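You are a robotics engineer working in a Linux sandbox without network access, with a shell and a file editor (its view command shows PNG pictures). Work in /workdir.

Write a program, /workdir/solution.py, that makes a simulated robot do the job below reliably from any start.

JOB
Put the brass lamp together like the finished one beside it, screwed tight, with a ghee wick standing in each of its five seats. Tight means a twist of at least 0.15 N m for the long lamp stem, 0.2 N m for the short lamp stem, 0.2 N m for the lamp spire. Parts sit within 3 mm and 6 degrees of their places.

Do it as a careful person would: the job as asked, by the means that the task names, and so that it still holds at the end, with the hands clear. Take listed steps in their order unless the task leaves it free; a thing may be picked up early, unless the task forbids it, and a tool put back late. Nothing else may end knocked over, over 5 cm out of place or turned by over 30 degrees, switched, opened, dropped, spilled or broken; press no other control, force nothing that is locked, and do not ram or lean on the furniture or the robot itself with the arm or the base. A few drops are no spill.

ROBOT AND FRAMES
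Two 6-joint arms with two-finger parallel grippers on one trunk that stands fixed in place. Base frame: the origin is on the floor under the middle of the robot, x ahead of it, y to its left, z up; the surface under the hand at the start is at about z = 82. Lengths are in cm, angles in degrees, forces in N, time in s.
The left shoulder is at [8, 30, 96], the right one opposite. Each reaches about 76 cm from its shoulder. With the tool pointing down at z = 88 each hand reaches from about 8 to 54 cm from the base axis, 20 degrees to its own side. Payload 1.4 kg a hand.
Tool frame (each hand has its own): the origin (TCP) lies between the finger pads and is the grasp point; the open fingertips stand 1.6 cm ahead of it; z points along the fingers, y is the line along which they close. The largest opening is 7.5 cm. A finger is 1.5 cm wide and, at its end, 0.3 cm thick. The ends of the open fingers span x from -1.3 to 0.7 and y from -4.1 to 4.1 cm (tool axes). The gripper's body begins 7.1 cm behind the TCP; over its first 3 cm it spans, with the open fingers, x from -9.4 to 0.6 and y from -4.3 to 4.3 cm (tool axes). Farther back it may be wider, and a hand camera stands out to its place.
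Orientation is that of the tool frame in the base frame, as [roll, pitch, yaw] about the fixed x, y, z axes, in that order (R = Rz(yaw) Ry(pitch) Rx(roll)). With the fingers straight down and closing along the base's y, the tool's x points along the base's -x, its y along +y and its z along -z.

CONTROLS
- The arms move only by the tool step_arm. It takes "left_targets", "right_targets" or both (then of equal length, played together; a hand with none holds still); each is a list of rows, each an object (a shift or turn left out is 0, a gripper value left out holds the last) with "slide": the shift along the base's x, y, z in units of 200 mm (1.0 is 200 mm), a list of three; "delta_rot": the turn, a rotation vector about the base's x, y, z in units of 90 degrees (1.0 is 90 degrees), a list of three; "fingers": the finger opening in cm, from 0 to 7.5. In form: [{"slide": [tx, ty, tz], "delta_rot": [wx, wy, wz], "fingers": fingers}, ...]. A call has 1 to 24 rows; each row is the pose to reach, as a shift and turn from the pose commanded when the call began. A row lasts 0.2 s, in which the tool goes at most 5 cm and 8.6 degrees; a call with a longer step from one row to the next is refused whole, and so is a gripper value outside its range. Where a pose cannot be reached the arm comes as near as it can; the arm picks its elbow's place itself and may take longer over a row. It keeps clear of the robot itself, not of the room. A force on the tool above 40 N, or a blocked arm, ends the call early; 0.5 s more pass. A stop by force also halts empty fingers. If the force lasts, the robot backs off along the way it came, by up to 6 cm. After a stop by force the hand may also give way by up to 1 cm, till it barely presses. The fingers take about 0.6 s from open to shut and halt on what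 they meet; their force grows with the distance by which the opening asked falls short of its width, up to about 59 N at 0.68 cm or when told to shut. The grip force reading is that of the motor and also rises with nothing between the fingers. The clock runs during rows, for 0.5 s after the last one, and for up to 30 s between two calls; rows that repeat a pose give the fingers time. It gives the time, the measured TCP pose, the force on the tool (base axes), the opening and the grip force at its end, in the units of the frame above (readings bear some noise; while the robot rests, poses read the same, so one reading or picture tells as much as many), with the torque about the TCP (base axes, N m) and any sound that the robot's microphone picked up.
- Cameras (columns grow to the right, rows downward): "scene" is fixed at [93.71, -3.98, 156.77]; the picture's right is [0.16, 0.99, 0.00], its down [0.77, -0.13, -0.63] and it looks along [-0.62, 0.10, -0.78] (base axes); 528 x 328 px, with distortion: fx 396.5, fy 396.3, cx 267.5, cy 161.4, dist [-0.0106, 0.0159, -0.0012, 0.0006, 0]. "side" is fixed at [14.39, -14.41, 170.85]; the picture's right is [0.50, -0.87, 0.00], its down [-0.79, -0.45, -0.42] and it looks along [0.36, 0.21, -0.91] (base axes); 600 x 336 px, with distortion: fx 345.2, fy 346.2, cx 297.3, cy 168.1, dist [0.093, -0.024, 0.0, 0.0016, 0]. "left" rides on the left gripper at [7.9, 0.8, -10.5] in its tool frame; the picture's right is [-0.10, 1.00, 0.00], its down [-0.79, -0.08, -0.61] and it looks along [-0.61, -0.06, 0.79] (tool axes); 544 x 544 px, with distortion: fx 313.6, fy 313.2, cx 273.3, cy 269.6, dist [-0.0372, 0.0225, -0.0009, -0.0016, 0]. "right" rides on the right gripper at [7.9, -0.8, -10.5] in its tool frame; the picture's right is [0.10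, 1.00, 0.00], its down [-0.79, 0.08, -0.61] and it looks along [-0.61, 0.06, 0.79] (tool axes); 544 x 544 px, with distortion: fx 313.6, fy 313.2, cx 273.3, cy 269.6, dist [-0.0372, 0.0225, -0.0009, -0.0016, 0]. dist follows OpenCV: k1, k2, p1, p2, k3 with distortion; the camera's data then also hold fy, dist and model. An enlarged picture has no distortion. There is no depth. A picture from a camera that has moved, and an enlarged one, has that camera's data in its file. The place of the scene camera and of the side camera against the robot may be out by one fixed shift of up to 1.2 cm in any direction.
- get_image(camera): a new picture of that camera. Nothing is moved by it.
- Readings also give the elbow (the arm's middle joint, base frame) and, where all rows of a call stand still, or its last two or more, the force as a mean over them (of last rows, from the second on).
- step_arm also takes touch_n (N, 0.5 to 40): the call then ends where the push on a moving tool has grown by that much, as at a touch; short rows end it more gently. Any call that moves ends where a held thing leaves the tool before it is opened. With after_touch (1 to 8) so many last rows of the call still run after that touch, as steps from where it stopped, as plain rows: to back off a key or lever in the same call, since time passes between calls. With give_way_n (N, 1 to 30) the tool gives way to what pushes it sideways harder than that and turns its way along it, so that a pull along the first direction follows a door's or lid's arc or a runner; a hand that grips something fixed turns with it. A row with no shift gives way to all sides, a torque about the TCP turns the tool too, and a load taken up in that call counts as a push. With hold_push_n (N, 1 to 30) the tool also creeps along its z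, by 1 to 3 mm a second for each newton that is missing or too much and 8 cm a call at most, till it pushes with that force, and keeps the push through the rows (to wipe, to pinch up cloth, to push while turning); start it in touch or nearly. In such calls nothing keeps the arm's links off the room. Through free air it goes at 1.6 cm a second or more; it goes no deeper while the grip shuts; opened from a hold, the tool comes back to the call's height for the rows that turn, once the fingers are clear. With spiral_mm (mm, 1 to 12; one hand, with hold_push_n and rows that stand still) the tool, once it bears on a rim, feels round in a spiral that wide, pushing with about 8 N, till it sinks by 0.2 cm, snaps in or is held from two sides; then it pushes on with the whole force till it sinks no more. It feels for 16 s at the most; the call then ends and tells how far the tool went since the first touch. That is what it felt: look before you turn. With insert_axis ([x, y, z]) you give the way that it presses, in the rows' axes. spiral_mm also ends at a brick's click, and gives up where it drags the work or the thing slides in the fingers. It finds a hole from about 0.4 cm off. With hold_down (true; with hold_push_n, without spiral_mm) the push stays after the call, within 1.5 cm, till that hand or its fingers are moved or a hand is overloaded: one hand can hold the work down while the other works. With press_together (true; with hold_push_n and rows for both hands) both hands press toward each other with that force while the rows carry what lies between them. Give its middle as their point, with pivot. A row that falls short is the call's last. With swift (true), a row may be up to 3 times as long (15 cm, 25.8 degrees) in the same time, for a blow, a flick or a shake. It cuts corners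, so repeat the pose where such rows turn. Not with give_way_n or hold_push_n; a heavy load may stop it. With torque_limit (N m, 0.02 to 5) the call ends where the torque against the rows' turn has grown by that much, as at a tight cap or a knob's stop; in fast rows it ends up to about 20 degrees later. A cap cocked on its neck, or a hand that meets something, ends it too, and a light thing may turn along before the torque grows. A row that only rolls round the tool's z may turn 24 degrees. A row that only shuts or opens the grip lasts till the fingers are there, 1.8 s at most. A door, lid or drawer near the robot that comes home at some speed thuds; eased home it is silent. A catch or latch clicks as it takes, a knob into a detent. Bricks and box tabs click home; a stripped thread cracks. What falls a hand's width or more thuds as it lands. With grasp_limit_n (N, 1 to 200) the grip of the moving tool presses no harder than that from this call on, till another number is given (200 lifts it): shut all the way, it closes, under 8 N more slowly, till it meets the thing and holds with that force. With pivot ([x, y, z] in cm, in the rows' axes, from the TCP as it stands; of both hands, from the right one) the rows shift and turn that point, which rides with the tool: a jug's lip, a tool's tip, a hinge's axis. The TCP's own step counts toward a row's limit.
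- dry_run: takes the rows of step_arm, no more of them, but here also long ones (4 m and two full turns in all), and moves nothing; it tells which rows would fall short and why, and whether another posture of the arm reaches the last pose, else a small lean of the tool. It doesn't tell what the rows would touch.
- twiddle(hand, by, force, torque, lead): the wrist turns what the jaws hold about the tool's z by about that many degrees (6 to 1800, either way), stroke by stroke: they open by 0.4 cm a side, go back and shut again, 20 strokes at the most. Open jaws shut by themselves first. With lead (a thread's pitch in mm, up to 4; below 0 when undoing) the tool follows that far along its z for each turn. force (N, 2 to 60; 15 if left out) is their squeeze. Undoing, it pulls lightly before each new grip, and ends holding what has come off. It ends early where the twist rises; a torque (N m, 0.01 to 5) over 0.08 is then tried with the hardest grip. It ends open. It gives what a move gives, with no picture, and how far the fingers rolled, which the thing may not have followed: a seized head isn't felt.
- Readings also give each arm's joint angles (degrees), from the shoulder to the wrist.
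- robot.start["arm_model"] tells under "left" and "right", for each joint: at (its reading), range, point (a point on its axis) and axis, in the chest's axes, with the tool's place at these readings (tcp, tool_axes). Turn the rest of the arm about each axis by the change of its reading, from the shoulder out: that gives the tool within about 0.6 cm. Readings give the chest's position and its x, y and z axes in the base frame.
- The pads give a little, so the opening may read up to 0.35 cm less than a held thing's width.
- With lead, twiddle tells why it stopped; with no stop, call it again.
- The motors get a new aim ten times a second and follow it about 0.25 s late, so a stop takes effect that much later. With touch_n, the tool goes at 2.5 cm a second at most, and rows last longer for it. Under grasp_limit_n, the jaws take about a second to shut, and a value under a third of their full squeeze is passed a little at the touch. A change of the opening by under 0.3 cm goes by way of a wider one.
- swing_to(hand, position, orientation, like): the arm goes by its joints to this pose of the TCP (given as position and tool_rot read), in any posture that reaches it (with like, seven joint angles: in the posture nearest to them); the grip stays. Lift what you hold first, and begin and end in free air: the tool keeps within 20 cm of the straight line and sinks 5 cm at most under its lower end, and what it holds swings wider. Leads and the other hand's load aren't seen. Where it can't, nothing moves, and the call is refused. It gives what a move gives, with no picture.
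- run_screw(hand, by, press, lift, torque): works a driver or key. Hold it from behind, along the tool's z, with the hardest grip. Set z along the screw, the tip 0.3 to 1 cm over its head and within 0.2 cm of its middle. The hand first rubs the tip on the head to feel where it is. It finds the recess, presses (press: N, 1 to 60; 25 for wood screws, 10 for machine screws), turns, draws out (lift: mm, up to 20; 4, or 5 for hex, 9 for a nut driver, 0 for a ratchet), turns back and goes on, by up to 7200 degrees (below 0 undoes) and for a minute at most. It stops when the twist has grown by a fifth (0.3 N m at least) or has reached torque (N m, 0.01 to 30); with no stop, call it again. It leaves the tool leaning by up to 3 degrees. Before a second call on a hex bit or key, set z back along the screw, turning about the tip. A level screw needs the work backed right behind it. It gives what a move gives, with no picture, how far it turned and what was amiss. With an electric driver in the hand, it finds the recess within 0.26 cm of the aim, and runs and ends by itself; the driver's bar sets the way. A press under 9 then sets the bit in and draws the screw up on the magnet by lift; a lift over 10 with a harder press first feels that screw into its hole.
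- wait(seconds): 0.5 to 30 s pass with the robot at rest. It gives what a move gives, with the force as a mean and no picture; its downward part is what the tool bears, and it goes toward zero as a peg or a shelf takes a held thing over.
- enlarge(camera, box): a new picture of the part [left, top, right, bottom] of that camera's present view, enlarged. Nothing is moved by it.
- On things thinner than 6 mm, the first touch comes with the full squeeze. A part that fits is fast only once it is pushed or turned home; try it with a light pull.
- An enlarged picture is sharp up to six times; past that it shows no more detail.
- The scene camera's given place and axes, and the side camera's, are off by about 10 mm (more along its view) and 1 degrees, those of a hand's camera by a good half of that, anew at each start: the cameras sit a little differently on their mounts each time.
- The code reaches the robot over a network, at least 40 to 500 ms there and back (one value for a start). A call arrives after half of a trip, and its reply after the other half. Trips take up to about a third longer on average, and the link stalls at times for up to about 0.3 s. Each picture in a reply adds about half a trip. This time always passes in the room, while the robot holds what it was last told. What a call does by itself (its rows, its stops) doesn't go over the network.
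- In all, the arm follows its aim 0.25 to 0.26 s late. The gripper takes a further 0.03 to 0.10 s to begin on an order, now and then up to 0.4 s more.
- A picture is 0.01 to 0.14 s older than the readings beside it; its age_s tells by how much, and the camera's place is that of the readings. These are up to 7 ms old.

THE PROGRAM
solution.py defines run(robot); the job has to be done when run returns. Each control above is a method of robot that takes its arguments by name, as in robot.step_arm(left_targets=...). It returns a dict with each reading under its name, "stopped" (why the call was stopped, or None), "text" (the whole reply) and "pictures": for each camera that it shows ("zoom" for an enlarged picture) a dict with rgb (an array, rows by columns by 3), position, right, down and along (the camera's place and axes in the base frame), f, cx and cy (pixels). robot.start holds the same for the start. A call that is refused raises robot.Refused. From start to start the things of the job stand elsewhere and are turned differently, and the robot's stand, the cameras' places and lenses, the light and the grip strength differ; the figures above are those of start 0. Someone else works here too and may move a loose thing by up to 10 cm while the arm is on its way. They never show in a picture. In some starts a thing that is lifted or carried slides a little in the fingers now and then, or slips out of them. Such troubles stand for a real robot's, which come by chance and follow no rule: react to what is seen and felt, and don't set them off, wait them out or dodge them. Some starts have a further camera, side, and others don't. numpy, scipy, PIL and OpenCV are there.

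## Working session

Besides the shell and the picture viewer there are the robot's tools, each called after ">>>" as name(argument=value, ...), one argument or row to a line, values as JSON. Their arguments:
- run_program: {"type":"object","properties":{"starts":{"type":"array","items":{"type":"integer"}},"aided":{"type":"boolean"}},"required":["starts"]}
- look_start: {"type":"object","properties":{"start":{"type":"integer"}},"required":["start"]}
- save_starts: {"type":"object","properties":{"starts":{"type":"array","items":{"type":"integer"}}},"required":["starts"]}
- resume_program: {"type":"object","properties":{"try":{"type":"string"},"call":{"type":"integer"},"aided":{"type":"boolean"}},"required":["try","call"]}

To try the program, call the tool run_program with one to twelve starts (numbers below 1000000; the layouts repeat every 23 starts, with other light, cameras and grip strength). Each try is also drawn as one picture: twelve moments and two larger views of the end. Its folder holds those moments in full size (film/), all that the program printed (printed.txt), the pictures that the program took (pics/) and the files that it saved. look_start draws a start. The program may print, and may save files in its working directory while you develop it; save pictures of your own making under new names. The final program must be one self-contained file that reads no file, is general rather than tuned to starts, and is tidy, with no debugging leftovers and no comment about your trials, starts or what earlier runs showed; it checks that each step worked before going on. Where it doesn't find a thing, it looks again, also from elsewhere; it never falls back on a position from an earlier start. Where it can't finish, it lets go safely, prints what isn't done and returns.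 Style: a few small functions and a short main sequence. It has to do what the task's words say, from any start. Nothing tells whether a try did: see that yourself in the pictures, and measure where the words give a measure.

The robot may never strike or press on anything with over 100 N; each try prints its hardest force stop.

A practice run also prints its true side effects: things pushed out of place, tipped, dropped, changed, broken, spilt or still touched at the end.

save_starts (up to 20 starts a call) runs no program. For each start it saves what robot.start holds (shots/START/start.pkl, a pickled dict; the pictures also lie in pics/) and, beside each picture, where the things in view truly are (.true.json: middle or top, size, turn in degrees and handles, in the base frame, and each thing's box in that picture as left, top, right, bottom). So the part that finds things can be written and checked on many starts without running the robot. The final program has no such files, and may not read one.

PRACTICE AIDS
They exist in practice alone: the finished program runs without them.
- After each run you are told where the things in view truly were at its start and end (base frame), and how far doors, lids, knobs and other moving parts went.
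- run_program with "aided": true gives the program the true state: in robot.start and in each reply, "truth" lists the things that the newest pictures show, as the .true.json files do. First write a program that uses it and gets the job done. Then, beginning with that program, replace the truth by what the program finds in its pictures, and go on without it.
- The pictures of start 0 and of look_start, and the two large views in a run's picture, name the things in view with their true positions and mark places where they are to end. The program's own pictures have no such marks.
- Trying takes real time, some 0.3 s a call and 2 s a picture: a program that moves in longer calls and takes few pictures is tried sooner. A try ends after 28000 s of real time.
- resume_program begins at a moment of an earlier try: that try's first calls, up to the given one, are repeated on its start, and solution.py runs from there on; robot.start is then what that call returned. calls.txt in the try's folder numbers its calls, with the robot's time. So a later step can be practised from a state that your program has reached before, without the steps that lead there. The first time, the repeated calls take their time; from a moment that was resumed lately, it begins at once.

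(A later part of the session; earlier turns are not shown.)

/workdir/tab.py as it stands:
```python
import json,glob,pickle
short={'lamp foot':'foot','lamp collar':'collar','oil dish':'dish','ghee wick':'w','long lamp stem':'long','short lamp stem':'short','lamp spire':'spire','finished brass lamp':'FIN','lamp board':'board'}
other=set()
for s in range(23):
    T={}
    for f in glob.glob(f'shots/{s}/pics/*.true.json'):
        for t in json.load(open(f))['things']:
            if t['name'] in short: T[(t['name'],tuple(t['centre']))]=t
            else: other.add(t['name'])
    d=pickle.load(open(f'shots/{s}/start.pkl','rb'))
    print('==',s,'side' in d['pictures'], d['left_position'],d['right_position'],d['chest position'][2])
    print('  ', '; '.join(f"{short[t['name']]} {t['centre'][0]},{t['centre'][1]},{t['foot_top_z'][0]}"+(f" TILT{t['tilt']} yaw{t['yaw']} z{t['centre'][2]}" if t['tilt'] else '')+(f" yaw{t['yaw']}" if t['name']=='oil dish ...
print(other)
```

```bash
cd /workdir; cat dev/src/e_scene.py dev/src/f_find.py
```

```text
# ---------------------------------------------------------------- the scene: looking and moving in it

class Trouble(Exception):
    """A step did not work."""


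class Scene:
    def __init__(self, robot):
        self.robot, self.things, self.board = robot, [], Thing("board", pose())
        self.left, self.right = self.arms = Arm(robot, "left"), Arm(robot, "right")
        self.lenses = {name: picture for name, picture in robot.start["pictures"].items() if name in ("scene", "side")}
        self.cameras = {name: Camera(given_pose(picture)) for name, picture in self.lenses.items()}

    def all(self, kind):
        return [thing for thing in self.things if thing.kind == kind]

    def without(self, *things):
        return [thing for thing in self.things if thing not in things]

    def board_distance(self, points):
        """How far outside the board's edge the points lie; negative over the board."""
        return (abs(inner(self.board.T, points)[..., :2]) - BOARD_HALF).max(-1)

    def ground(self, points, margin=0.0):
        return COUNTER + BOARD_THICKNESS * (self.board_distance(points) < margin)

    def links(self):
        return self.left.links() + self.right.links()

    def hand_view(self, arm):
        picture, arm.tip = self.robot.get_image(camera=arm.name)["pictures"][arm.name], np.eye(4)
        return View(picture, Camera(arm.T @ arm.mount.T), [link for link in self.links() if link.kind != "camera"])

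    def enlarged(self, name, frame):
        return self.robot.enlarge(camera=name, box=[round(edge) for edge in frame])["pictures"]["zoom"]

    def mosaic(self, name):
        """A fixed camera's whole view, pieced together from nine enlargements."""
        lens = self.lenses[name]
        size = np.array(lens["rgb"].shape[1::-1])
        whole = {key: 3 * lens[key] + (key != "f") for key in ("f", "cx", "cy")}
        whole["rgb"] = cv2.resize(lens["rgb"], None, fx=3, fy=3)
        for corner in itertools.product((0, 0.325, 0.65), repeat=2):
            tile = self.enlarged(name, np.r_[size * corner, size * corner + size * 0.35])
            scale = whole["f"] / tile["f"]
            shift = [whole[key] - scale * tile[key] for key in ("cx", "cy")]
            cv2.warpAffine(tile["rgb"], np.c_[scale * np.eye(2), shift], (3 * size).tolist(), whole["rgb"],
                           borderMode=cv2.BORDER_TRANSPARENT)
        return View(whole, self.cameras[name], self.links())

    def close_ups(self, point, radius):
        """Enlarged views of a point from the fixed cameras that have it in their picture."""
        views = []
        for name, lens in self.lenses.items():
            x, y, depth = inner(self.cameras[name].T, point)
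            size = np.array(lens["rgb"].shape[1::-1])
            pixel = np.array([lens["cx"], lens["cy"]]) + lens["f"] * np.array([x, y]) / depth
            half = size * np.clip(lens["f"] * radius / depth / size[1], 1 / 12, 0.5)
            if (abs(pixel - size / 2) < size / 2 + 0.5 * half).all():
                middle = np.clip(pixel, half, size - half)
                views.append(View(self.enlarged(name, np.r_[middle - half, middle + half]), self.cameras[name], self.links()))
        return views


class Room:
    """What an arm must keep clear of: the counter, the other arm and all things but those left out."""

    def __init__(self, scene, arm, *left_out):
        self.scene, self.arm = scene, arm
        other = scene.right if arm is scene.left else scene.left
        self.points = np.vstack([thing.skin() for thing in scene.without(arm.load, *left_out) + other.links()])
        self.tree = cKDTree(self.points)

    def gaps(self, q, width=None):
        """How far the arm and its load are from the things, and the hand from the counter."""
        links = self.arm.links(q, width)
        gap = 6.0
        for link in links:
            near = inner(link.T, self.points[norm(self.points - link.place) < (17 if link.kind == "finger" else 33)])
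            gap = min(gap, *(solid.distance(near).min(initial=gap) for solid, _ in link.pieces))
        if self.arm.load:
            load = Thing(self.arm.load.kind, self.arm.pose_at(q) @ self.arm.hold)
            gap = min(gap, self.tree.query(load.skin(), distance_upper_bound=6)[0].min() - 0.3)
        corners = np.vstack([link.skin() for link in links[:4]])
        return gap, (corners[:, 2] - self.scene.ground(corners, 0.2)).min()


def travel(scene, arm, T, width=None):
    """Takes the hand to a pose by the shortest way round the things that is clear."""
    room, ends = Room(scene, arm), (arm.T, T)
    width = arm.width if width is None and not arm.load else width

    def stations(end):
        back = unit((arm.shoulder - end)[:3, 3] * [1, 1, 0])
        shifts = list(itertools.product((0, 5, 11, 17), (0, 8, 16, 24), (0, -9, 9))) @ np.array([UP, back, np.cross(UP, back)])
        own, *more = (arm.joints_for(moved(end, shift)) for shift in shifts)
        return [tuple(own)] + [tuple(q) for q in more if leeway(q) > 2 and gap(tuple(q)) > 1.8]

    @functools.cache
    def gap(q):
        return min(room.gaps(np.array(q), width))

    @functools.cache
    def is_clear(a, b):
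        need = min(1.8, gap(first[0]) - 0.3 if a == first[0] else 9, gap(last[0]) - 0.3 if b == last[0] else 9)
        return all(gap(tuple(q)) >= need for q in np.linspace(a, b, 3 + int(abs(np.subtract(a, b)).max() / 3))[::-1])

    first, last = map(stations, ends)
    ways = [list(dict.fromkeys([first[0], a, b, last[0]])) for a in first for b in last]
    for way in sorted(ways, key=lambda way: norm(np.diff(way, axis=0)).sum()):
        if leeway(np.array(last[0])) > 0 and all(itertools.starmap(is_clear, itertools.pairwise(way))):
            if stopped := arm.follow(np.array(way[1:] or way), width=width):
                raise Trouble(f"the {arm.name} arm was stopped: {stopped}")
            return
    raise Trouble(f"the {arm.name} arm has no clear way")


def reach_pose(arm, direction, distance, height, heading, lean):
    place = arm.shoulder[:3, 3] * [1, 1, 0] + ring(distance, height, np.radians(direction))
    return pose(place, tool_axes(direction + heading, lean))


def park(scene, arm):
    travel(scene, arm, reach_pose(arm, 15 * arm.side, 18, 101, 0, 10))


def leave_start(scene, arm):
    """Lifts the hand over the parts, first stepping out from under the finished lamp's dish if need be."""
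    room, start = Room(scene, arm), arm.T
    palm = outer(start, (-4, 0, -8))
    away = sum((unit((palm - lamp.place) * [1, 1, 0]) for lamp in scene.all("finished lamp")), ORIGIN)
    for step in range(7):
        if min(room.gaps(arm.joints_for(moved(start, step * away + rise * UP)))[0] for rise in range(0, 10, 2)) > 1.2:
            break
    arm.follow([arm.joints_for(moved(start, step * away + rise * UP)) for rise in (0.3, 4, 8)], pace=0.5)


def look(scene, arm, free=None, views=()):
    """Takes a picture from the hand, and corrects the hand's pose and those of the free things by it."""
    view = scene.hand_view(arm)
    marks = [thing for thing in scene.things + [scene.board] if thing is not arm.load or thing in (free or {})]
    refine([view, *views], marks, {view.camera: spread(0.15, 0.4, spin=0.4), **(free or {})}, others=scene.things)
    arm.tip = arm.tip @ inverse(arm.T) @ view.camera.T @ inverse(arm.mount.T)
    if arm.load:
        arm.hold = inverse(arm.T) @ arm.load.T
    return view


# ---------------------------------------------------------------- finding things

def grid(middle, half, step):
    xs, ys = (np.arange(m - h, m + h, step) for m, h in zip(middle, np.broadcast_to(half, 2)))
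    return np.stack(np.meshgrid(xs, ys, COUNTER), -1).reshape(-1, 3)


def at_rest(kind, axes):
    """A thing with these axes, lying on the level z = 0 with its middle over the origin."""
    skin = Thing(kind, pose(axes=axes)).skin()
    return Thing(kind, pose([*-axes[:2, 2] * (skin @ axes[:, 2]).mean(), -skin[:, 2].min()], axes))


def ways_to_rest(kind, tilt):
    yaws = {"board": range(-90, 90, 3), "dish": range(0, 72, 12), "finished lamp": range(0, 72, 12)}.get(kind, [0])
    return [at_rest(kind, turn(yaw * UP) @ turn([0, tilt, 0]))
            for yaw in (range(0, 360, 24 if kind == "wick" else 12) if tilt else yaws)]


def proposals(views, shapes, places, shown, count, blur=2.5):
    """Tries the shapes at all the places, in the views that show each place, and gives the best few."""
    found, cells = [], places[:, :2] // 12
    for cell, shape in itertools.product(np.unique(cells, axis=0), shapes):
        some = (cells == cell).all(1)
        spots, middle, total = places[some], places[some].mean(0), 0
        for view, sees in zip(views, shown[:, some]):
            if sees.any():
                points, outward = view.outline(Thing(shape.kind, pose(middle) @ shape.T))
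                total = total + sees * view.agreement(points + (spots - middle)[:, None], outward, True, blur).mean(1)
        scores = total / (shown[:, some].sum(0) + 0.3)
        found += [(scores[i], spots[i], shape) for i in peaks(scores, spots, count)]
    best = peaks(*(np.array([row[k] for row in found]) for k in range(2)), count)
    return [Thing(found[i][2].kind, pose(found[i][1]) @ found[i][2].T) for i in best]


def peaks(scores, places, count):
    order, best = np.argsort(-scores), []
    while len(order) and len(best) < count:
        best.append(order[0])
        order = order[norm(places[order] - places[order[0]]) > 1.8]
    return best


def slack(thing, shift):
    """The spread of a resting thing's pose."""
    if thing.tilt > 8:
        return spread(shift, 5, 0.05, 8)
    return spread(shift, 0, 0, 4 * (len(thing.pieces) > 6 or thing.kind == "board"))


def adjust(scene, views, reaches=(6, 4, 3, 2, 2)):
    """Brings the cameras of these views and all known things into agreement."""
    marks = scene.things + [scene.board]
    free = {thing: slack(thing, 0.5) for thing in marks} | {view.camera: spread(0.7, 0.7, spin=0.7) for view in views}
    refine(views, marks, free, reaches)


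def evidence(views, thing, others=()):
    """How strongly the pictures speak for the thing; standing upright is taken to be likelier."""
    return (hits(views, thing, others) - (0.4 if thing.tilt < 8 else 0.5)).sum()


def find_board(scene, view):
    places = grid((50, 0), (24, 45), 0.8)
    places = places[view.shows(places) & (sample(cv2.blur(view.tone[..., 1], (99, 99)), view.project(places)) > 25)]
    boards = proposals([view], ways_to_rest("board", 0), places, np.ones((1, len(places))), 3, blur=5)
    boards += [Thing("board", moved(board.T, by=90 * UP)) for board in boards]
    for board in boards:
        search([view], [board], board, spread(0.8, 0.5, spin=1.5), blurs=(6, 4, 2))
    if not boards:
        raise Trouble("the board was not found")
    scene.board = max(boards, key=lambda board: evidence([view], board))
    level = pose([*scene.board.place[:2], COUNTER], turn(bearing(scene.board.T[:, 0]) * UP))
    view.camera.T, scene.board.T = level @ inverse(scene.board.T) @ view.camera.T, level


def overlaps(thing, others):
    skin = thing.skin()
    hull = Block(skin)
    return any((hull.distance(other.skin()) < -0.15).any() or np.median(Block(low).distance(skin)) < 0
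               for other in others for low in [other.skin()[other.skin()[:, 2] < other.place[2] + 10]]
               if norm(other.place - thing.place) < 20)


def find_kinds(scene, views, kinds, places):
    """Adds the missing things of these kinds, the most telling outlines first."""
    kinds = [kind for kind in kinds if len(scene.all(kind)) < COUNT[kind]]
    if not kinds:
        return
    golden = np.array([view.is_golden(places + UP) for view in views])
    places, golden = places[golden.any(0)], golden[:, golden.any(0)]
    shown = np.array([view.shows(places + 0.5 * UP, scene.things) for view in views])
    likely = (golden & shown).sum(0) > 0.6 * shown.sum(0)
    found = [thing for kind in kinds for tilt in TILTS.get(kind, [0])
             for thing in proposals(views, ways_to_rest(kind, tilt), places[likely], shown[:, likely], 2 + COUNT[kind])]
    for thing in found:
        search(views, [thing], thing, slack(thing, 0.3), blurs=(2.5, 1.5), others=scene.things)
        refine(views, [thing], {thing: slack(thing, 0.3)}, (3, 2, 2), scene.things)
    while found := [thing for thing in found if len(scene.all(thing.kind)) < COUNT[thing.kind]
                    and not overlaps(thing, scene.things) and match(views, thing, scene.things) > 0.52]:
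        found.sort(key=lambda thing: evidence(views, thing, scene.things))
        scene.things.append(found.pop())
    adjust(scene, views)


def missing(scene):
    return [kind for kind, count in COUNT.items() if len(scene.all(kind)) < count]


def find_missing(scene, views):
    places = grid((50, 10), (30, 56), 0.4)
    places[:, 2] = scene.ground(places)
    for kinds in (("finished lamp", "dish", "foot", "collar"), ("long stem", "short stem", "spire"), ("wick",)):
        find_kinds(scene, views, kinds, places)


def locate(scene, view, error):
    """Finds a camera's true pose from the known things in its picture; tells whether that worked."""
    marks, given = scene.things + [scene.board], view.camera.T
    search([view], marks, view.camera, error, blurs=(12, 8, 8, 6, 4, 3, 2), others=marks)
    refine([view], marks, {view.camera: spread(0.7, 1, spin=1)})
    found = np.concatenate([hits([view], mark, marks) for mark in marks])
    if found.sum() < 0.35 * len(found) + 30:
        view.camera.T = given
    return view.camera.T is not given


def fit_mount(arm, views):
    """Finds the hand camera's place on the gripper from where its pictures show the fingers."""
    outlines = [(FINGER_OUTLINE + (0, arm.width / 2, 0)) * (1, side, 1) for side in (1, -1)]
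    fingers = [Thing("fingers", np.eye(4), [(Wire(outline, ORIGIN, golden=False), ORIGIN) for outline in outlines])]
    views = [copy.copy(view) for view in views]
    for view in views:
        view.camera, view.links = arm.mount, []
    search(views, fingers, arm.mount, spread(0.4, 0.4, spin=0.4), blurs=(8, 6, 5, 4, 3, 2, 1.5))
    refine(views, fingers, {arm.mount: spread(0.2, 0.2, spin=0.2)}, reaches=(4, 3, 2, 2))


def look_around(scene, arm):
    """Pictures of the things from several poses of the hand; they also tell where hand and camera truly are."""
    middle, views, joints = np.mean([thing.place for thing in scene.things + [scene.board]], 0), [], []
    out = np.clip(norm((middle - arm.shoulder[:3, 3])[:2]) - 20, 26, 40)
    for swing, distance, height, heading, lean in ((0, out, 98, 0, 42), (-22, out - 2, 99, 45, 30), (0, 28, 100, 0, 10),
                                                   (14, out - 4, 100, -40, 28)):
        T = reach_pose(arm, arm.heading_to(middle) + arm.side * swing, distance, height, arm.side * heading, lean)
        if min(Room(scene, arm).gaps(arm.joints_for(T))) > 4:
            travel(scene, arm, T, WIDE_OPEN)
            if locate(scene, view := scene.hand_view(arm), spread(1, 3, spin=3)):
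                views, joints = views + [view], joints + [arm.q]
                arm.calibrate(joints, views)
    park(scene, arm)
    return joints, views


def survey(scene):
    """Finds the board and all the things, and calibrates the cameras and the arms on them."""
    views = [scene.mosaic("scene")]
    find_board(scene, views[0])
    find_missing(scene, views)
    if "side" in scene.cameras and locate(scene, view := scene.mosaic("side"), spread(1.5, 1.2, spin=1.2)):
        views.append(view)
    tours = {arm: look_around(scene, arm) for arm in scene.arms}
    views += [view for _, seen in tours.values() for view in seen]
    adjust(scene, views)
    scene.things = [thing for thing in scene.things if thing.kind != "wick" and match(views, thing, scene.things) > 0.55]
    find_missing(scene, views)
    for arm, (joints, seen) in tours.items():
        fit_mount(arm, seen)
        arm.calibrate(joints, seen)
    return views
```

```bash
cd /workdir; cat dev/dbg.py dev/exp2.py dev/exp3.py dev/exp4.py dev/t7.py; python3 tab.py | head -80
```

```text
# ---- development only
import pickle, time
np.set_printoptions(precision=2, suppress=True, linewidth=220)
NAMES={'lamp foot':'foot','lamp collar':'collar','oil dish':'dish','ghee wick':'wick','long lamp stem':'long stem','short lamp stem':'short stem','lamp spire':'spire','finished brass lamp':'finished lamp','lamp board':'board'}
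def truth_things(truth):
    out=[]
    for t in truth:
        if t['name'] in NAMES and t['tilt']==0:
            k=NAMES[t['name']]; T=pose([*t['centre'][:2],t['foot_top_z'][0]],turn([0,0,t['yaw']]))
            if k in('dish','finished lamp'): T=T@pose([0,.7,0],turn([0,0,-90]))
            if k=='board': T=T@pose([0,0,0],turn([0,0,90]))
            out.append(Thing(k,T))
    return out
def draw(v,things,S=1):
    im=cv2.resize(np.ascontiguousarray(v.rgb[...,::-1]),None,fx=S,fy=S,interpolation=cv2.INTER_CUBIC)
    for t in things:
        P,m,o,rim=v.edges(t,things)
        for (x,y),r in zip((v.project(P)+.5)*S-.5,rim): cv2.circle(im,(int(x*8),int(y*8)),5,(255,0,0) if r else (255,0,255),-1,cv2.LINE_AA,3)
    return im
def mont(ims,cols,f='/workdir/pics/m.png'):
    h=max(i.shape[0] for i in ims); w=max(i.shape[1] for i in ims)
    W=np.zeros((h*((len(ims)+cols-1)//cols),w*cols,3),'u1')
    for k,i in enumerate(ims): W[k//cols*h:k//cols*h+i.shape[0],k%cols*w:k%cols*w+i.shape[1]]=i
    cv2.imwrite(f,W)
class Spy:
    def __init__(s,r): s.r=r; s.start=r.start; s.Refused=r.Refused; s.n=0; s.now=dict(r.start); s.f=None if type(r).__name__=='Replay' else open('rec.pkl','wb'); s.rec('start',{},r.start)
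    def __getattr__(s,name):
        if name.startswith('__'): raise AttributeError(name)
        def f(**k):
            s.n+=1; a=getattr(s.r,name)(**k); s.now.update(a); s.rec(name,k,a)
            if a.get('stopped'): print(f'[{s.n}] STOPPED',a['stopped'])
            extra=[l for l in a.get('text','').split('\n') if not l.startswith(('left','right','time','chest','taken','stops so far','stopped')) and 'f, cx' not in l]
            if extra: print(f'[{s.n}] TEXT',extra)
            return a
        return f
    def rec(s,name,k,a):
        if s.f:
            a=dict(a); a['pictures']={c:{**p,'rgb':cv2.imencode('.png',p['rgb'])[1]} for c,p in (a.get('pictures') or {}).items()}
            pickle.dump((name,k,a),s.f); s.f.flush()
    def __getstate__(s): return {'n':s.n}
    def true(s,kind): return [(t['centre'],t['yaw'],t['tilt'],t['foot_top_z'][0]) for t in s.now.get('truth',[]) if NAMES.get(t['name'])==kind]

def load_rec(f):
    out=[]; f=open(f,'rb')
    while 1:
        try: n,k,a=pickle.load(f)
        except EOFError: return out
        for p in a['pictures'].values(): p['rgb']=cv2.imdecode(p['rgb'],1)
        out.append((n,k,a))
class End(BaseException): pass
class Replay:
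    replay=True
    class Refused(Exception): pass
    def __init__(s,run): s.log=load_rec(f'/workdir/runs/{run}/rec.pkl'); s.start=s.log[0][2]; s.i=0
    def __getattr__(s,name):
        def f(**k):
            s.i+=1
            if s.i>=len(s.log) or s.log[s.i][0]!=name: raise End(f'diverged at {s.i}')
            return s.log[s.i][2]
        return f
def all_truth(log,upto=10**9):
    d={}
    for n,k,a in log[:upto]:
        for t in a.get('truth') or []:
            if t['name'] in NAMES: d[t['name'],round(t['centre'][0]/2)*(t['name']=='ghee wick'),round(t['centre'][1]/2)*(t['name']=='ghee wick')]=t
    return list(d.values())
def centre(t):
    if t.kind in('dish','finished lamp'): return outer(t.T,[0,0,1.3 if t.kind=='dish' else 13.1])
    return t.at(np.vstack([s.skin+o for s,o in t.pieces])[:,2].max()/2)
def versus(t,truth):
    c=[u for u in truth if NAMES.get(u['name'])==t.kind]
    if not c: return np.full(3,99.),0
    f=lambda u: np.array(u['centre'])+(turn([0,0,u['yaw']])@[0,.7,0])*(t.kind in('dish','finished lamp'))
    u=min(c,key=lambda u:norm(f(u)-centre(t))); return centre(t)-f(u),t.tilt-u['tilt']

def setup(robot):
    scene=Scene(robot); th=truth_things(robot.start['truth'])
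    scene.things=[t for t in th if t.kind!='board']; scene.board=[t for t in th if t.kind=='board'][0]
    for a in scene.arms:
        a.glide(moved(a.T,[0,0,7])); park(scene,a)
    return scene
def tr(robot,*kinds): return ' | '.join(f'{k} {robot.true(k)}' for k in kinds)
def run(robot):
    robot=Spy(robot); scene=setup(robot); a=scene.left; ims=[]
    t0=time.time(); err,views=calibrate(scene,a); print('calib',err,a.zeros,a.shoulder[:3,3],a.mount.T[:3,3],time.time()-t0)
    ims+=[draw(v,scene.things+[scene.board]) for v in views]
    part=scene.all('long stem')[0]; foot=scene.all('foot')[0]
    room=Room(scene,a,part); h,w=GRIP[part.kind]
    best=max(((min(room.gaps(a.joints_for(T),6.5))-abs(dh)*.005,i,T) for i,dh in enumerate(range(-60,61,15)) for T in [pose(part.at(h),tool_axes(a.heading_to(part.place)+dh,40))] if leeway(a.joints_for(T))>4))
    print(best[:2]); G=best[2]
    travel(scene,a,moved(G,-4.5*G[:3,2]),6.5)
    v=look(scene,a,{part:spread(.3,0,0)}); ims.append(draw(v,scene.things+[scene.board])); print('part',part.place,'tip',difference(a.tip,np.eye(4)))
    G[:3,3]=part.at(h); a.settle(G); print('at',difference(G,a.T))
    f0=a.force
    a.fingers(0); print('grip',a.width,robot.now['left_grasp_force'],tr(robot,'long stem'))
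    a.load,a.hold=part,inverse(a.T)@part.T
    a.glide(moved(a.T,5*UP)); print('lifted',a.force-f0,tr(robot,'long stem'),part.place)
    goal=pose(foot.at(4.4+.6+h),tool_axes(a.heading_to(foot.place)+55,40))
    travel(scene,a,moved(goal,1.5*UP)); a.settle(goal)
    for k in range(2):
        vs=scene.close_ups(foot.at(7),7)
        v=look(scene,a,{part:spread(.2,2),**{u.camera:spread(1,1) for u in vs}},[])
        print('held',part.place,part.tilt,tr(robot,'long stem','foot'))
        goal=moved(a.T,foot.at(4.8)-part.place,turn_between(part.axis,UP),part.place); a.settle(goal)
    ims.append(draw(v,scene.things+[scene.board])); mont(ims,3,'m.png')
    print('aligned',part.place,part.tilt,tr(robot,'long stem','foot'),'call',robot.n)
    pickle.dump(dict(zeros=a.zeros,shoulder=a.shoulder,tip=a.tip,mount=a.mount.T,hold=a.hold,slack=a.slack),open('state.pkl','wb'))
    for k in range(9):
        goal=moved(goal,-.2*UP); a.glide(goal,pace=.3); print(' down',goal[2,3]-h,part.place,a.force,a.moment,tr(robot,'long stem'))
        if a.force[2]>7: break
    a.fingers(5); a.load=None; print('released',tr(robot,'long stem'),'call',robot.n)
    v=scene.hand_view(a)
    for s in range(6):
        z=robot.true('long stem')[0][3]
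        if z<84.5: return
        G=pose([*foot.place[:2],z+h],tool_axes(a.heading_to(foot.place)+55,40)); a.glide(G); a.settle(G)
        a.fingers(0); print('grip',a.width,a.force,a.moment,tr(robot,'long stem'))
        a.glide(moved(G,-.15*UP,-110*UP),torque_limit=.5); print('turned',robot.now['time'],a.force,a.moment,tr(robot,'long stem','foot'))
        a.fingers(5); print('open',tr(robot,'long stem'))
    v=scene.hand_view(a)

def tr(robot,*kinds): return ' | '.join(f'{k} {robot.true(k)}' for k in kinds)
def restore(robot,run):
    st=load_rec(f'/workdir/runs/{run}/rec.pkl')[0][2]
    robot.start={**robot.start,'pictures':st['pictures']}
    scene=Scene(robot); th=truth_things(st['truth'])
    scene.things=[t for t in th if t.kind!='board']; scene.board=[t for t in th if t.kind=='board'][0]
    d=pickle.load(open(f'/workdir/runs/{run}/state.pkl','rb')); a=scene.left
    a.zeros,a.shoulder,a.tip,a.mount.T=d['zeros'],d['shoulder'],d['tip'],d['mount']
    return scene
def run(robot):
    robot=Spy(robot); scene=restore(robot,'009_start14'); a=scene.left
    h=2.7; foot=scene.all('foot')[0]; scene.hand_view(a)
    for press,lim in [(0,0),(3,0),(10,0),(20,.2),(3,0),(20,0),(20,.2),(20,.2),(0,0),(10,0),(20,0),(20,.25),(28,0),(28,.3)]:
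        z=robot.true('long stem')[0][3]; foot.T[:2,3]=robot.true('foot')[0][0][:2]
        G=pose([*foot.place[:2],z+h],tool_axes(a.heading_to(foot.place)+55,40)); a.glide(G); a.settle(G,.2,2)
        a.fingers(0); a.lift=-press; a.glide(G,pace=.5); f=a.force
        st=a.glide(moved(G,0*UP,-110*UP),rest=3,**({'torque_limit':lim} if lim else {})); s,ft=robot.true('long stem')[0],robot.true('foot')[0]
        print(press,lim,'f0',f,'f',a.force,a.moment,'dz',difference(a.T,G)[0],'rel',(s[1]-ft[1])%360,s[3],'foot',ft[:3])
        a.lift=0; a.glide(a.T,pace=.5); a.fingers(5)

def run(robot):
    robot=Spy(robot); scene=Scene(robot); th=truth_things(robot.start['truth'])
    scene.things=[t for t in th if t.kind=='finished lamp']; scene.board=([t for t in th if t.kind=='board']+[Thing('board',pose([41.5,-1,82]))])[0]
    for a in scene.arms:
        leave_start(scene,a); park(scene,a)
    for n in scene.cameras: scene.mosaic(n)
    robot.get_image(camera='scene')
    scene.things=[t for t in th if t.kind!='board']
    for a in scene.arms: print('%.1f'%calibrate(scene,a)[0],end=' '); park(scene,a)
    print(list(scene.cameras))
import sys; sys.path.insert(0,'/workdir')
from solution import *
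import solution as S_
from multiprocessing import Pool
def rep(sc,vs,truth):
    off=versus(sc.board,truth)[0]*[1,1,0]
    o=f'n={len(sc.things)} '
    for t in sc.things:
        e,dt=versus(t,truth); e=norm(e-off); o+=f'{t.kind[:2]}{100*match(vs,t,sc.things):.0f}'+(f'(BAD {e:.1f} {dt:.0f})' if e>.5+.02*norm(t.place-sc.board.place) or abs(dt)>12 else '')+' '
    return o
def one(a):
    s,only=a; cv2.setNumThreads(1)
    r=Replay(f'013_start{s}'); truth=all_truth(r.log)
    if only: r.start['pictures'].pop('side')
    sc=Scene(r); t0=time.time(); o=[]
    r.i=[n for n,k,a in r.log].index('enlarge')-1
    for a in sc.arms: a.note(r.log[r.i][2])
    def la(scene,arm):
        J,V=[],[]
        if arm.name=='left': o.append(f'first {len(scene.things)} bad {sum(norm(versus(t,truth)[0]-versus(sc.board,truth)[0])>2.2 for t in scene.things)}')
        for i,(n,k,a) in enumerate(r.log):
            if k.get('camera')==arm.name:
                r.i=i-1
                for b in sc.arms: b.note(r.log[i-1][2])
                if locate(scene,v:=scene.hand_view(arm),spread(1,3,spin=3)): V.append(v); J.append(arm.q); arm.calibrate(J,V)
        arm.JV=J,V
        return J,V
    S_.look_around=la
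    vs=survey(sc)
    mont([cv2.resize(draw(v,sc.things+[sc.board]),(544,544)) for v in vs[-8:]],4,f'/workdir/pics/f_{s}_{only}.png')
    return f'{s} {only} t {time.time()-t0:.0f} {o[0]} views {len(vs)} cal '+' '.join('%.1f'%a.calibrate(*a.JV) for a in sc.arms)+' '+rep(sc,vs,truth)
if __name__=='__main__':
    S=[int(x) for x in sys.argv[1:]] or [24,26,27,29,32,35,39,40,42,44,45]
    for o in Pool(2).imap(one,[(s,k) for s in S for k in(0,1)]): print(o,flush=True)
== 0 True [39.7, 29.95, 88.3] [39.51, -30.15, 88.41] 96.0
   foot 54.4,23.5,82.0; collar 52.5,-14.0,82.9; dish 55.9,-2.2,82.9 yaw-70.0; w 39.0,11.6,82.0; w 39.7,1.7,82.9; w 42.4,-3.1,82.9; w 42.6,-11.3,82.9; w 39.0,-18.2,82.9; long 60.1,-17.9,82.9; short 39.0,21.5,82.0; spire 34.6,1.9,82.0; FIN 53.3,43.1,82.0; board 51.5,-6.0,82.0
== 1 True [39.57, 30.36, 88.95] [39.77, -30.3, 88.39] 96.0
   foot 43.1,27.1,82.0; collar 42.5,-9.0,82.9; dish 45.9,2.8,82.9 yaw-70.0; w 31.6,8.0,82.9; w 30.0,4.0,82.9; w 24.4,-0.9,80.7 TILT117 yaw-70.0 z82.8; w 32.2,-7.2,82.9; w 42.9,-17.5,82.0; long 51.5,-9.8,82.9; short 23.8,6.2,82.0; spire 29.2,16.9,82.0; FIN 41.7,50.0,82.0
== 2 True [39.57, 29.96, 88.57] [39.73, -30.06, 88.39] 95.99
   foot 35.3,20.4,82.0; collar 50.1,-13.1,82.9; dish 53.8,-1.4,82.9 yaw-72.0; w 38.2,5.3,82.9; w 38.0,0.3,82.9; w 37.9,-4.7,82.9; w 38.7,-10.8,82.9; w 52.1,-24.5,82.0; long 43.2,-17.1,82.9; short 43.8,-5.4,82.9; spire 44.1,3.1,82.9; FIN 44.2,44.6,82.0; board 49.4,-5.1,82.0
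== 3 True [39.82, 29.71, 88.45] [39.65, -30.13, 88.39] 96.0
   foot 53.4,27.0,82.0; collar 52.5,-9.0,82.9; dish 58.2,5.8,82.9 yaw-9.0; w 41.1,11.3,82.9; w 40.0,4.0,82.9; w 44.4,2.2,82.9; w 34.1,-4.4,80.9 TILT117 yaw140.0 z82.8; w 46.2,-21.2,82.0; long 73.9,-6.3,80.4 TILT97 yaw44.0 z83.6; short 41.4,23.2,82.0; spire 39.2,16.5,82.0; FIN 54.7,50.0,82.0; board 51.5,-1.0,82.0
== 4 True [39.93, 29.99, 88.39] [39.8, -30.39, 88.35] 96.0
   foot 47.4,19.1,82.0; collar 47.5,-14.0,82.9; dish 50.9,-2.2,82.9 yaw-70.0; w 29.1,4.3,80.9 TILT117 yaw-24.0 z82.8; w 35.0,-1.0,82.9; w 31.2,-3.1,82.0; w 30.9,-11.8,81.8 TILT30 yaw70.0 z83.9; w 33.6,-17.9,82.9; long 56.5,-14.8,82.9; short 36.6,10.6,82.0; spire 41.0,2.0,82.9; FIN 51.0,45.3,82.0; board 46.5,-6.0,82.0
== 5 True [50.01, 29.94, 87.21] [39.97, -30.07, 88.46] 96.0
   foot 53.6,20.7,82.0; collar 47.5,-14.0,82.9; dish 53.1,-0.8,82.9 yaw-86.0; w 31.4,10.0,82.0; w 39.0,10.1,82.0; w 30.7,-3.0,82.0; w 38.5,-11.1,82.9; w 41.0,-17.4,82.9; long 38.6,-4.0,82.9; short 33.7,24.6,82.0; spire 41.9,26.4,82.0; FIN 50.8,40.0,82.0; board 46.5,-6.0,82.0
== 6 True [39.79, 29.97, 88.37] [39.68, -30.38, 88.36] 95.99
   foot 52.6,18.3,82.0; collar 57.5,-14.0,82.9; dish 60.9,-2.2,82.9 yaw-70.0; w 42.6,23.6,82.0; w 41.8,18.3,82.0; w 45.0,-6.0,82.9; w 40.6,-9.7,82.0; w 45.0,-16.0,82.9; long 66.5,-14.8,82.9; short 38.4,-3.1,82.0; spire 46.0,12.7,81.0 TILT85 yaw6.0 z83.6; FIN 58.5,43.4,82.0; board 56.5,-6.0,82.0
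== 7 True [39.78, 29.98, 88.37] [39.53, -30.3, 88.39] 96.0
   foot 57.1,17.0,82.0; collar 52.5,-14.0,82.9; dish 55.9,-2.2,82.9 yaw-70.0; w 40.0,10.2,82.0; w 40.0,-1.0,82.9; w 39.1,-7.0,82.9; w 39.0,-15.1,82.9; w 39.4,-22.8,82.0; long 40.6,4.4,82.9; short 46.0,-6.5,82.9; spire 37.7,22.4,82.0; FIN 57.4,33.8,82.0; board 51.5,-6.0,82.0
== 8 True [39.74, 29.96, 88.44] [39.77, -30.33, 88.41] 95.99
   foot 51.3,17.0,82.0; collar 52.5,-19.0,82.9; dish 55.9,-7.2,82.9 yaw-70.0; w 38.5,17.5,82.0; w 42.9,-0.9,82.9; w 34.1,-9.1,82.0; w 41.8,-14.8,82.9; w 45.1,-31.2,82.0; long 61.5,-19.8,82.9; short 46.0,-11.5,82.9; spire 35.9,-1.0,82.0; FIN 50.6,40.9,82.0; board 51.5,-11.0,82.0
== 9 True [39.65, 30.05, 88.9] [39.79, -29.96, 88.4] 95.99
   foot 54.7,23.3,82.0; collar 52.5,-9.0,82.9; dish 55.9,2.8,82.9 yaw-70.0; w 40.9,19.4,82.0; w 34.9,6.0,81.9 TILT90 yaw91.0 z83.1; w 34.7,-0.8,82.0; w 41.0,-9.1,82.9; w 42.4,-16.9,80.7 TILT117 yaw-26.0 z82.8; long 61.5,-9.8,82.9; short 40.1,28.0,82.0; spire 42.5,7.9,82.9; FIN 49.5,43.2,82.0; board 51.5,-1.0,82.0
== 10 True [39.72, 30.31, 88.37] [39.24, -30.07, 88.43] 96.0
   foot 54.8,21.3,82.0; collar 51.4,-12.2,82.9; dish 52.2,2.0,82.9 yaw5.0; w 37.1,6.7,82.9; w 30.2,8.8,82.0; w 29.6,-7.5,82.0; w 39.6,-8.3,82.9; w 36.6,-23.4,82.0; long 60.4,-12.8,82.9; short 29.7,-14.8,82.0; spire 43.6,26.8,82.0; FIN 51.2,39.7,82.0; board 50.2,-4.2,82.0
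== 11 True [30.59, 30.02, 88.35] [39.93, -30.11, 88.32] 96.0
   foot 56.4,14.1,82.0; collar 52.5,-19.0,82.9; dish 55.9,-7.2,82.9 yaw-70.0; w 40.5,17.4,82.0; w 43.0,1.3,82.9; w 43.1,-9.6,82.9; w 33.7,-16.6,82.0; w 40.0,-21.0,82.9; long 61.5,-19.8,82.9; short 46.1,21.0,82.0; spire 46.2,14.2,82.0; board 51.5,-11.0,82.0; FIN 53.9,33.3,82.0
== 12 True [39.86, 29.94, 88.41] [39.64, -30.0, 88.42] 96.0
   foot 46.8,23.8,82.0; collar 53.3,-8.1,82.9; dish 57.1,3.5,82.9 yaw-73.0; w 35.0,13.9,82.0; w 40.1,7.7,82.9; w 34.8,3.6,82.0; w 35.4,-8.2,80.9 TILT117 yaw-154.0 z82.8; w 38.5,-16.4,82.0; long 44.3,-23.0,80.4 TILT97 yaw-163.0 z83.6; short 37.0,21.8,82.0; spire 58.0,20.7,82.0; FIN 56.2,43.3,82.0; board 52.6,-0.1,82.0
== 13 True [39.77, 29.69, 88.36] [39.61, -30.0, 88.39] 96.01
   foot 46.2,28.0,82.0; collar 47.5,-9.0,82.9; dish 50.9,2.8,82.9 yaw-70.0; w 30.5,16.4,82.0; w 33.1,7.6,82.9; w 29.3,-0.4,82.0; w 33.3,-7.3,82.9; w 36.8,-16.4,80.9 TILT117 yaw169.0 z82.8; long 56.5,-9.8,82.9; short 36.1,19.7,82.0; spire 36.4,13.9,82.0; FIN 51.7,50.1,82.0; board 46.5,-1.0,82.0
== 14 True [39.66, 29.88, 88.56] [39.8, -30.33, 88.39] 96.01
   foot 46.4,16.7,82.0; collar 53.9,-14.8,82.9; dish 63.6,2.5,82.9 yaw-97.0; w 42.7,5.4,82.9; w 41.0,-0.4,82.0; w 44.0,-4.7,82.9; w 40.4,-9.1,82.0; w 47.0,-25.7,82.0; long 48.2,3.4,82.9; short 60.7,17.4,82.0; spire 60.5,-10.2,82.9; FIN 58.9,35.7,82.0; board 56.5,-6.0,82.0
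== 15 True [39.77, 30.02, 88.38] [39.75, -30.02, 88.39] 96.0
   foot 57.4,21.3,82.0; collar 52.5,-14.0,82.9; dish 54.5,0.5,82.9 yaw-75.0; w 36.2,8.9,82.0; w 40.0,-1.0,82.9; w 40.0,-6.0,82.9; w 38.1,-10.1,82.9; w 43.9,-23.2,82.0; long 61.5,-14.8,82.9; short 45.3,19.7,82.0; spire 34.5,1.7,82.0; FIN 48.9,42.0,82.0; board 51.5,-6.0,82.0
== 16 True [39.76, 29.78, 88.42] [39.61, -30.03, 88.41] 96.0
   foot 52.5,26.8,82.0; collar 51.3,-6.7,82.9; dish 56.4,8.0,82.9 yaw-2.0; w 37.5,7.5,82.9; w 35.2,0.8,82.0; w 39.0,1.6,82.9; w 40.3,-2.5,82.9; w 50.6,-12.8,81.8 TILT30 yaw-16.0 z83.9; long 62.4,-4.1,82.9; short 41.6,30.2,82.0; spire 36.4,17.9,82.0; FIN 53.3,47.2,82.0; board 50.5,1.3,82.0
== 17 True [39.88, 29.92, 88.48] [39.85, -30.04, 88.42] 96.01
   foot 51.0,21.4,82.0; collar 52.5,-19.0,82.9; dish 59.6,-4.4,82.9 yaw-155.0; w 37.8,-3.3,82.9; w 35.3,-6.9,81.6 TILT90 yaw-77.0 z83.1; w 40.0,-11.0,82.9; w 40.0,-16.0,82.9; w 38.4,-29.0,82.0; long 46.1,-23.0,82.9; short 34.9,-16.5,82.0; spire 45.7,5.4,82.0; FIN 51.2,41.2,82.0; board 51.5,-11.0,82.0
== 18 True [39.86, 29.86, 88.43] [39.75, -30.33, 88.38] 96.0
   foot 54.4,22.2,82.0; collar 48.6,-12.9,82.9; dish 52.8,-1.4,82.9 yaw-74.0; w 32.3,6.6,82.0; w 30.3,-3.7,82.0; w 36.7,-4.1,82.9; w 29.3,-8.3,82.0; w 40.8,-23.1,82.0; long 54.4,-17.6,82.9; short 32.9,22.7,82.0; spire 41.0,-14.0,82.9; FIN 54.1,40.4,82.0; board 48.2,-4.9,82.0
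== 19 True [39.72, 30.01, 88.4] [39.93, -30.17, 88.39] 96.0
   foot 47.4,36.9,82.0; collar 53.4,3.1,82.9; dish 57.4,14.7,82.9 yaw-73.0; w 35.2,27.0,82.0; w 39.8,22.0,82.9; w 33.8,8.2,82.0; w 35.9,2.7,82.0; w 41.2,-7.3,82.0; long 62.4,1.8,82.9; short 43.0,8.1,82.9; spire 47.8,19.5,82.9; board 52.9,11.2,82.0; FIN 56.1,55.9,82.0
== 20 True [30.54, 30.28, 88.42] [39.9, -30.33, 88.41] 96.0
   foot 53.3,29.6,82.0; collar 47.5,-4.0,82.9; dish 50.9,7.8,82.9 yaw-70.0; w 36.1,22.9,82.0; w 36.8,15.7,82.9; w 29.8,1.9,82.0; w 35.4,0.3,82.9; w 37.5,-12.5,82.0; long 37.4,-6.8,82.9; short 30.1,17.2,82.0; spire 39.1,34.3,82.0; board 46.5,4.0,82.0; FIN 48.7,55.6,82.0
== 21 True [39.89, 29.74, 88.69] [39.24, -30.0, 88.38] 95.99
   foot 40.7,21.6,82.0; collar 47.5,-14.0,82.9; dish 55.3,0.3,82.9 yaw94.0; w 36.8,10.8,82.0; w 38.5,2.2,82.9; w 35.0,-6.0,82.9; w 38.1,-13.6,82.9; w 30.6,-24.4,82.0; long 59.1,-14.1,82.9; short 41.0,-6.5,82.9; spire 33.1,4.2,82.9; FIN 49.5,39.3,82.0; board 46.5,-6.0,82.0
== 22 True [38.81, 22.01, 88.47] [39.9, -29.92, 88.4] 96.01
   foot 50.7,15.3,82.0; collar 47.5,-19.0,82.9; dish 53.9,-3.2,82.9 yaw-174.0; w 35.0,-1.0,82.9; w 33.9,-4.8,82.9; w 29.6,-11.1,80.7 TILT117 yaw-111.0 z82.8; w 41.8,-17.7,82.9; w 50.5,-35.4,82.0; long 55.8,-17.3,82.9; short 28.9,13.7,82.0; spire 36.7,12.4,82.0; FIN 45.6,36.6,82.0; board 46.5,-11.0,82.0
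{'ginger root', 'onion', 'garlic bulb', 'milk pan', 'left burner knob', 'lighter button'}
```

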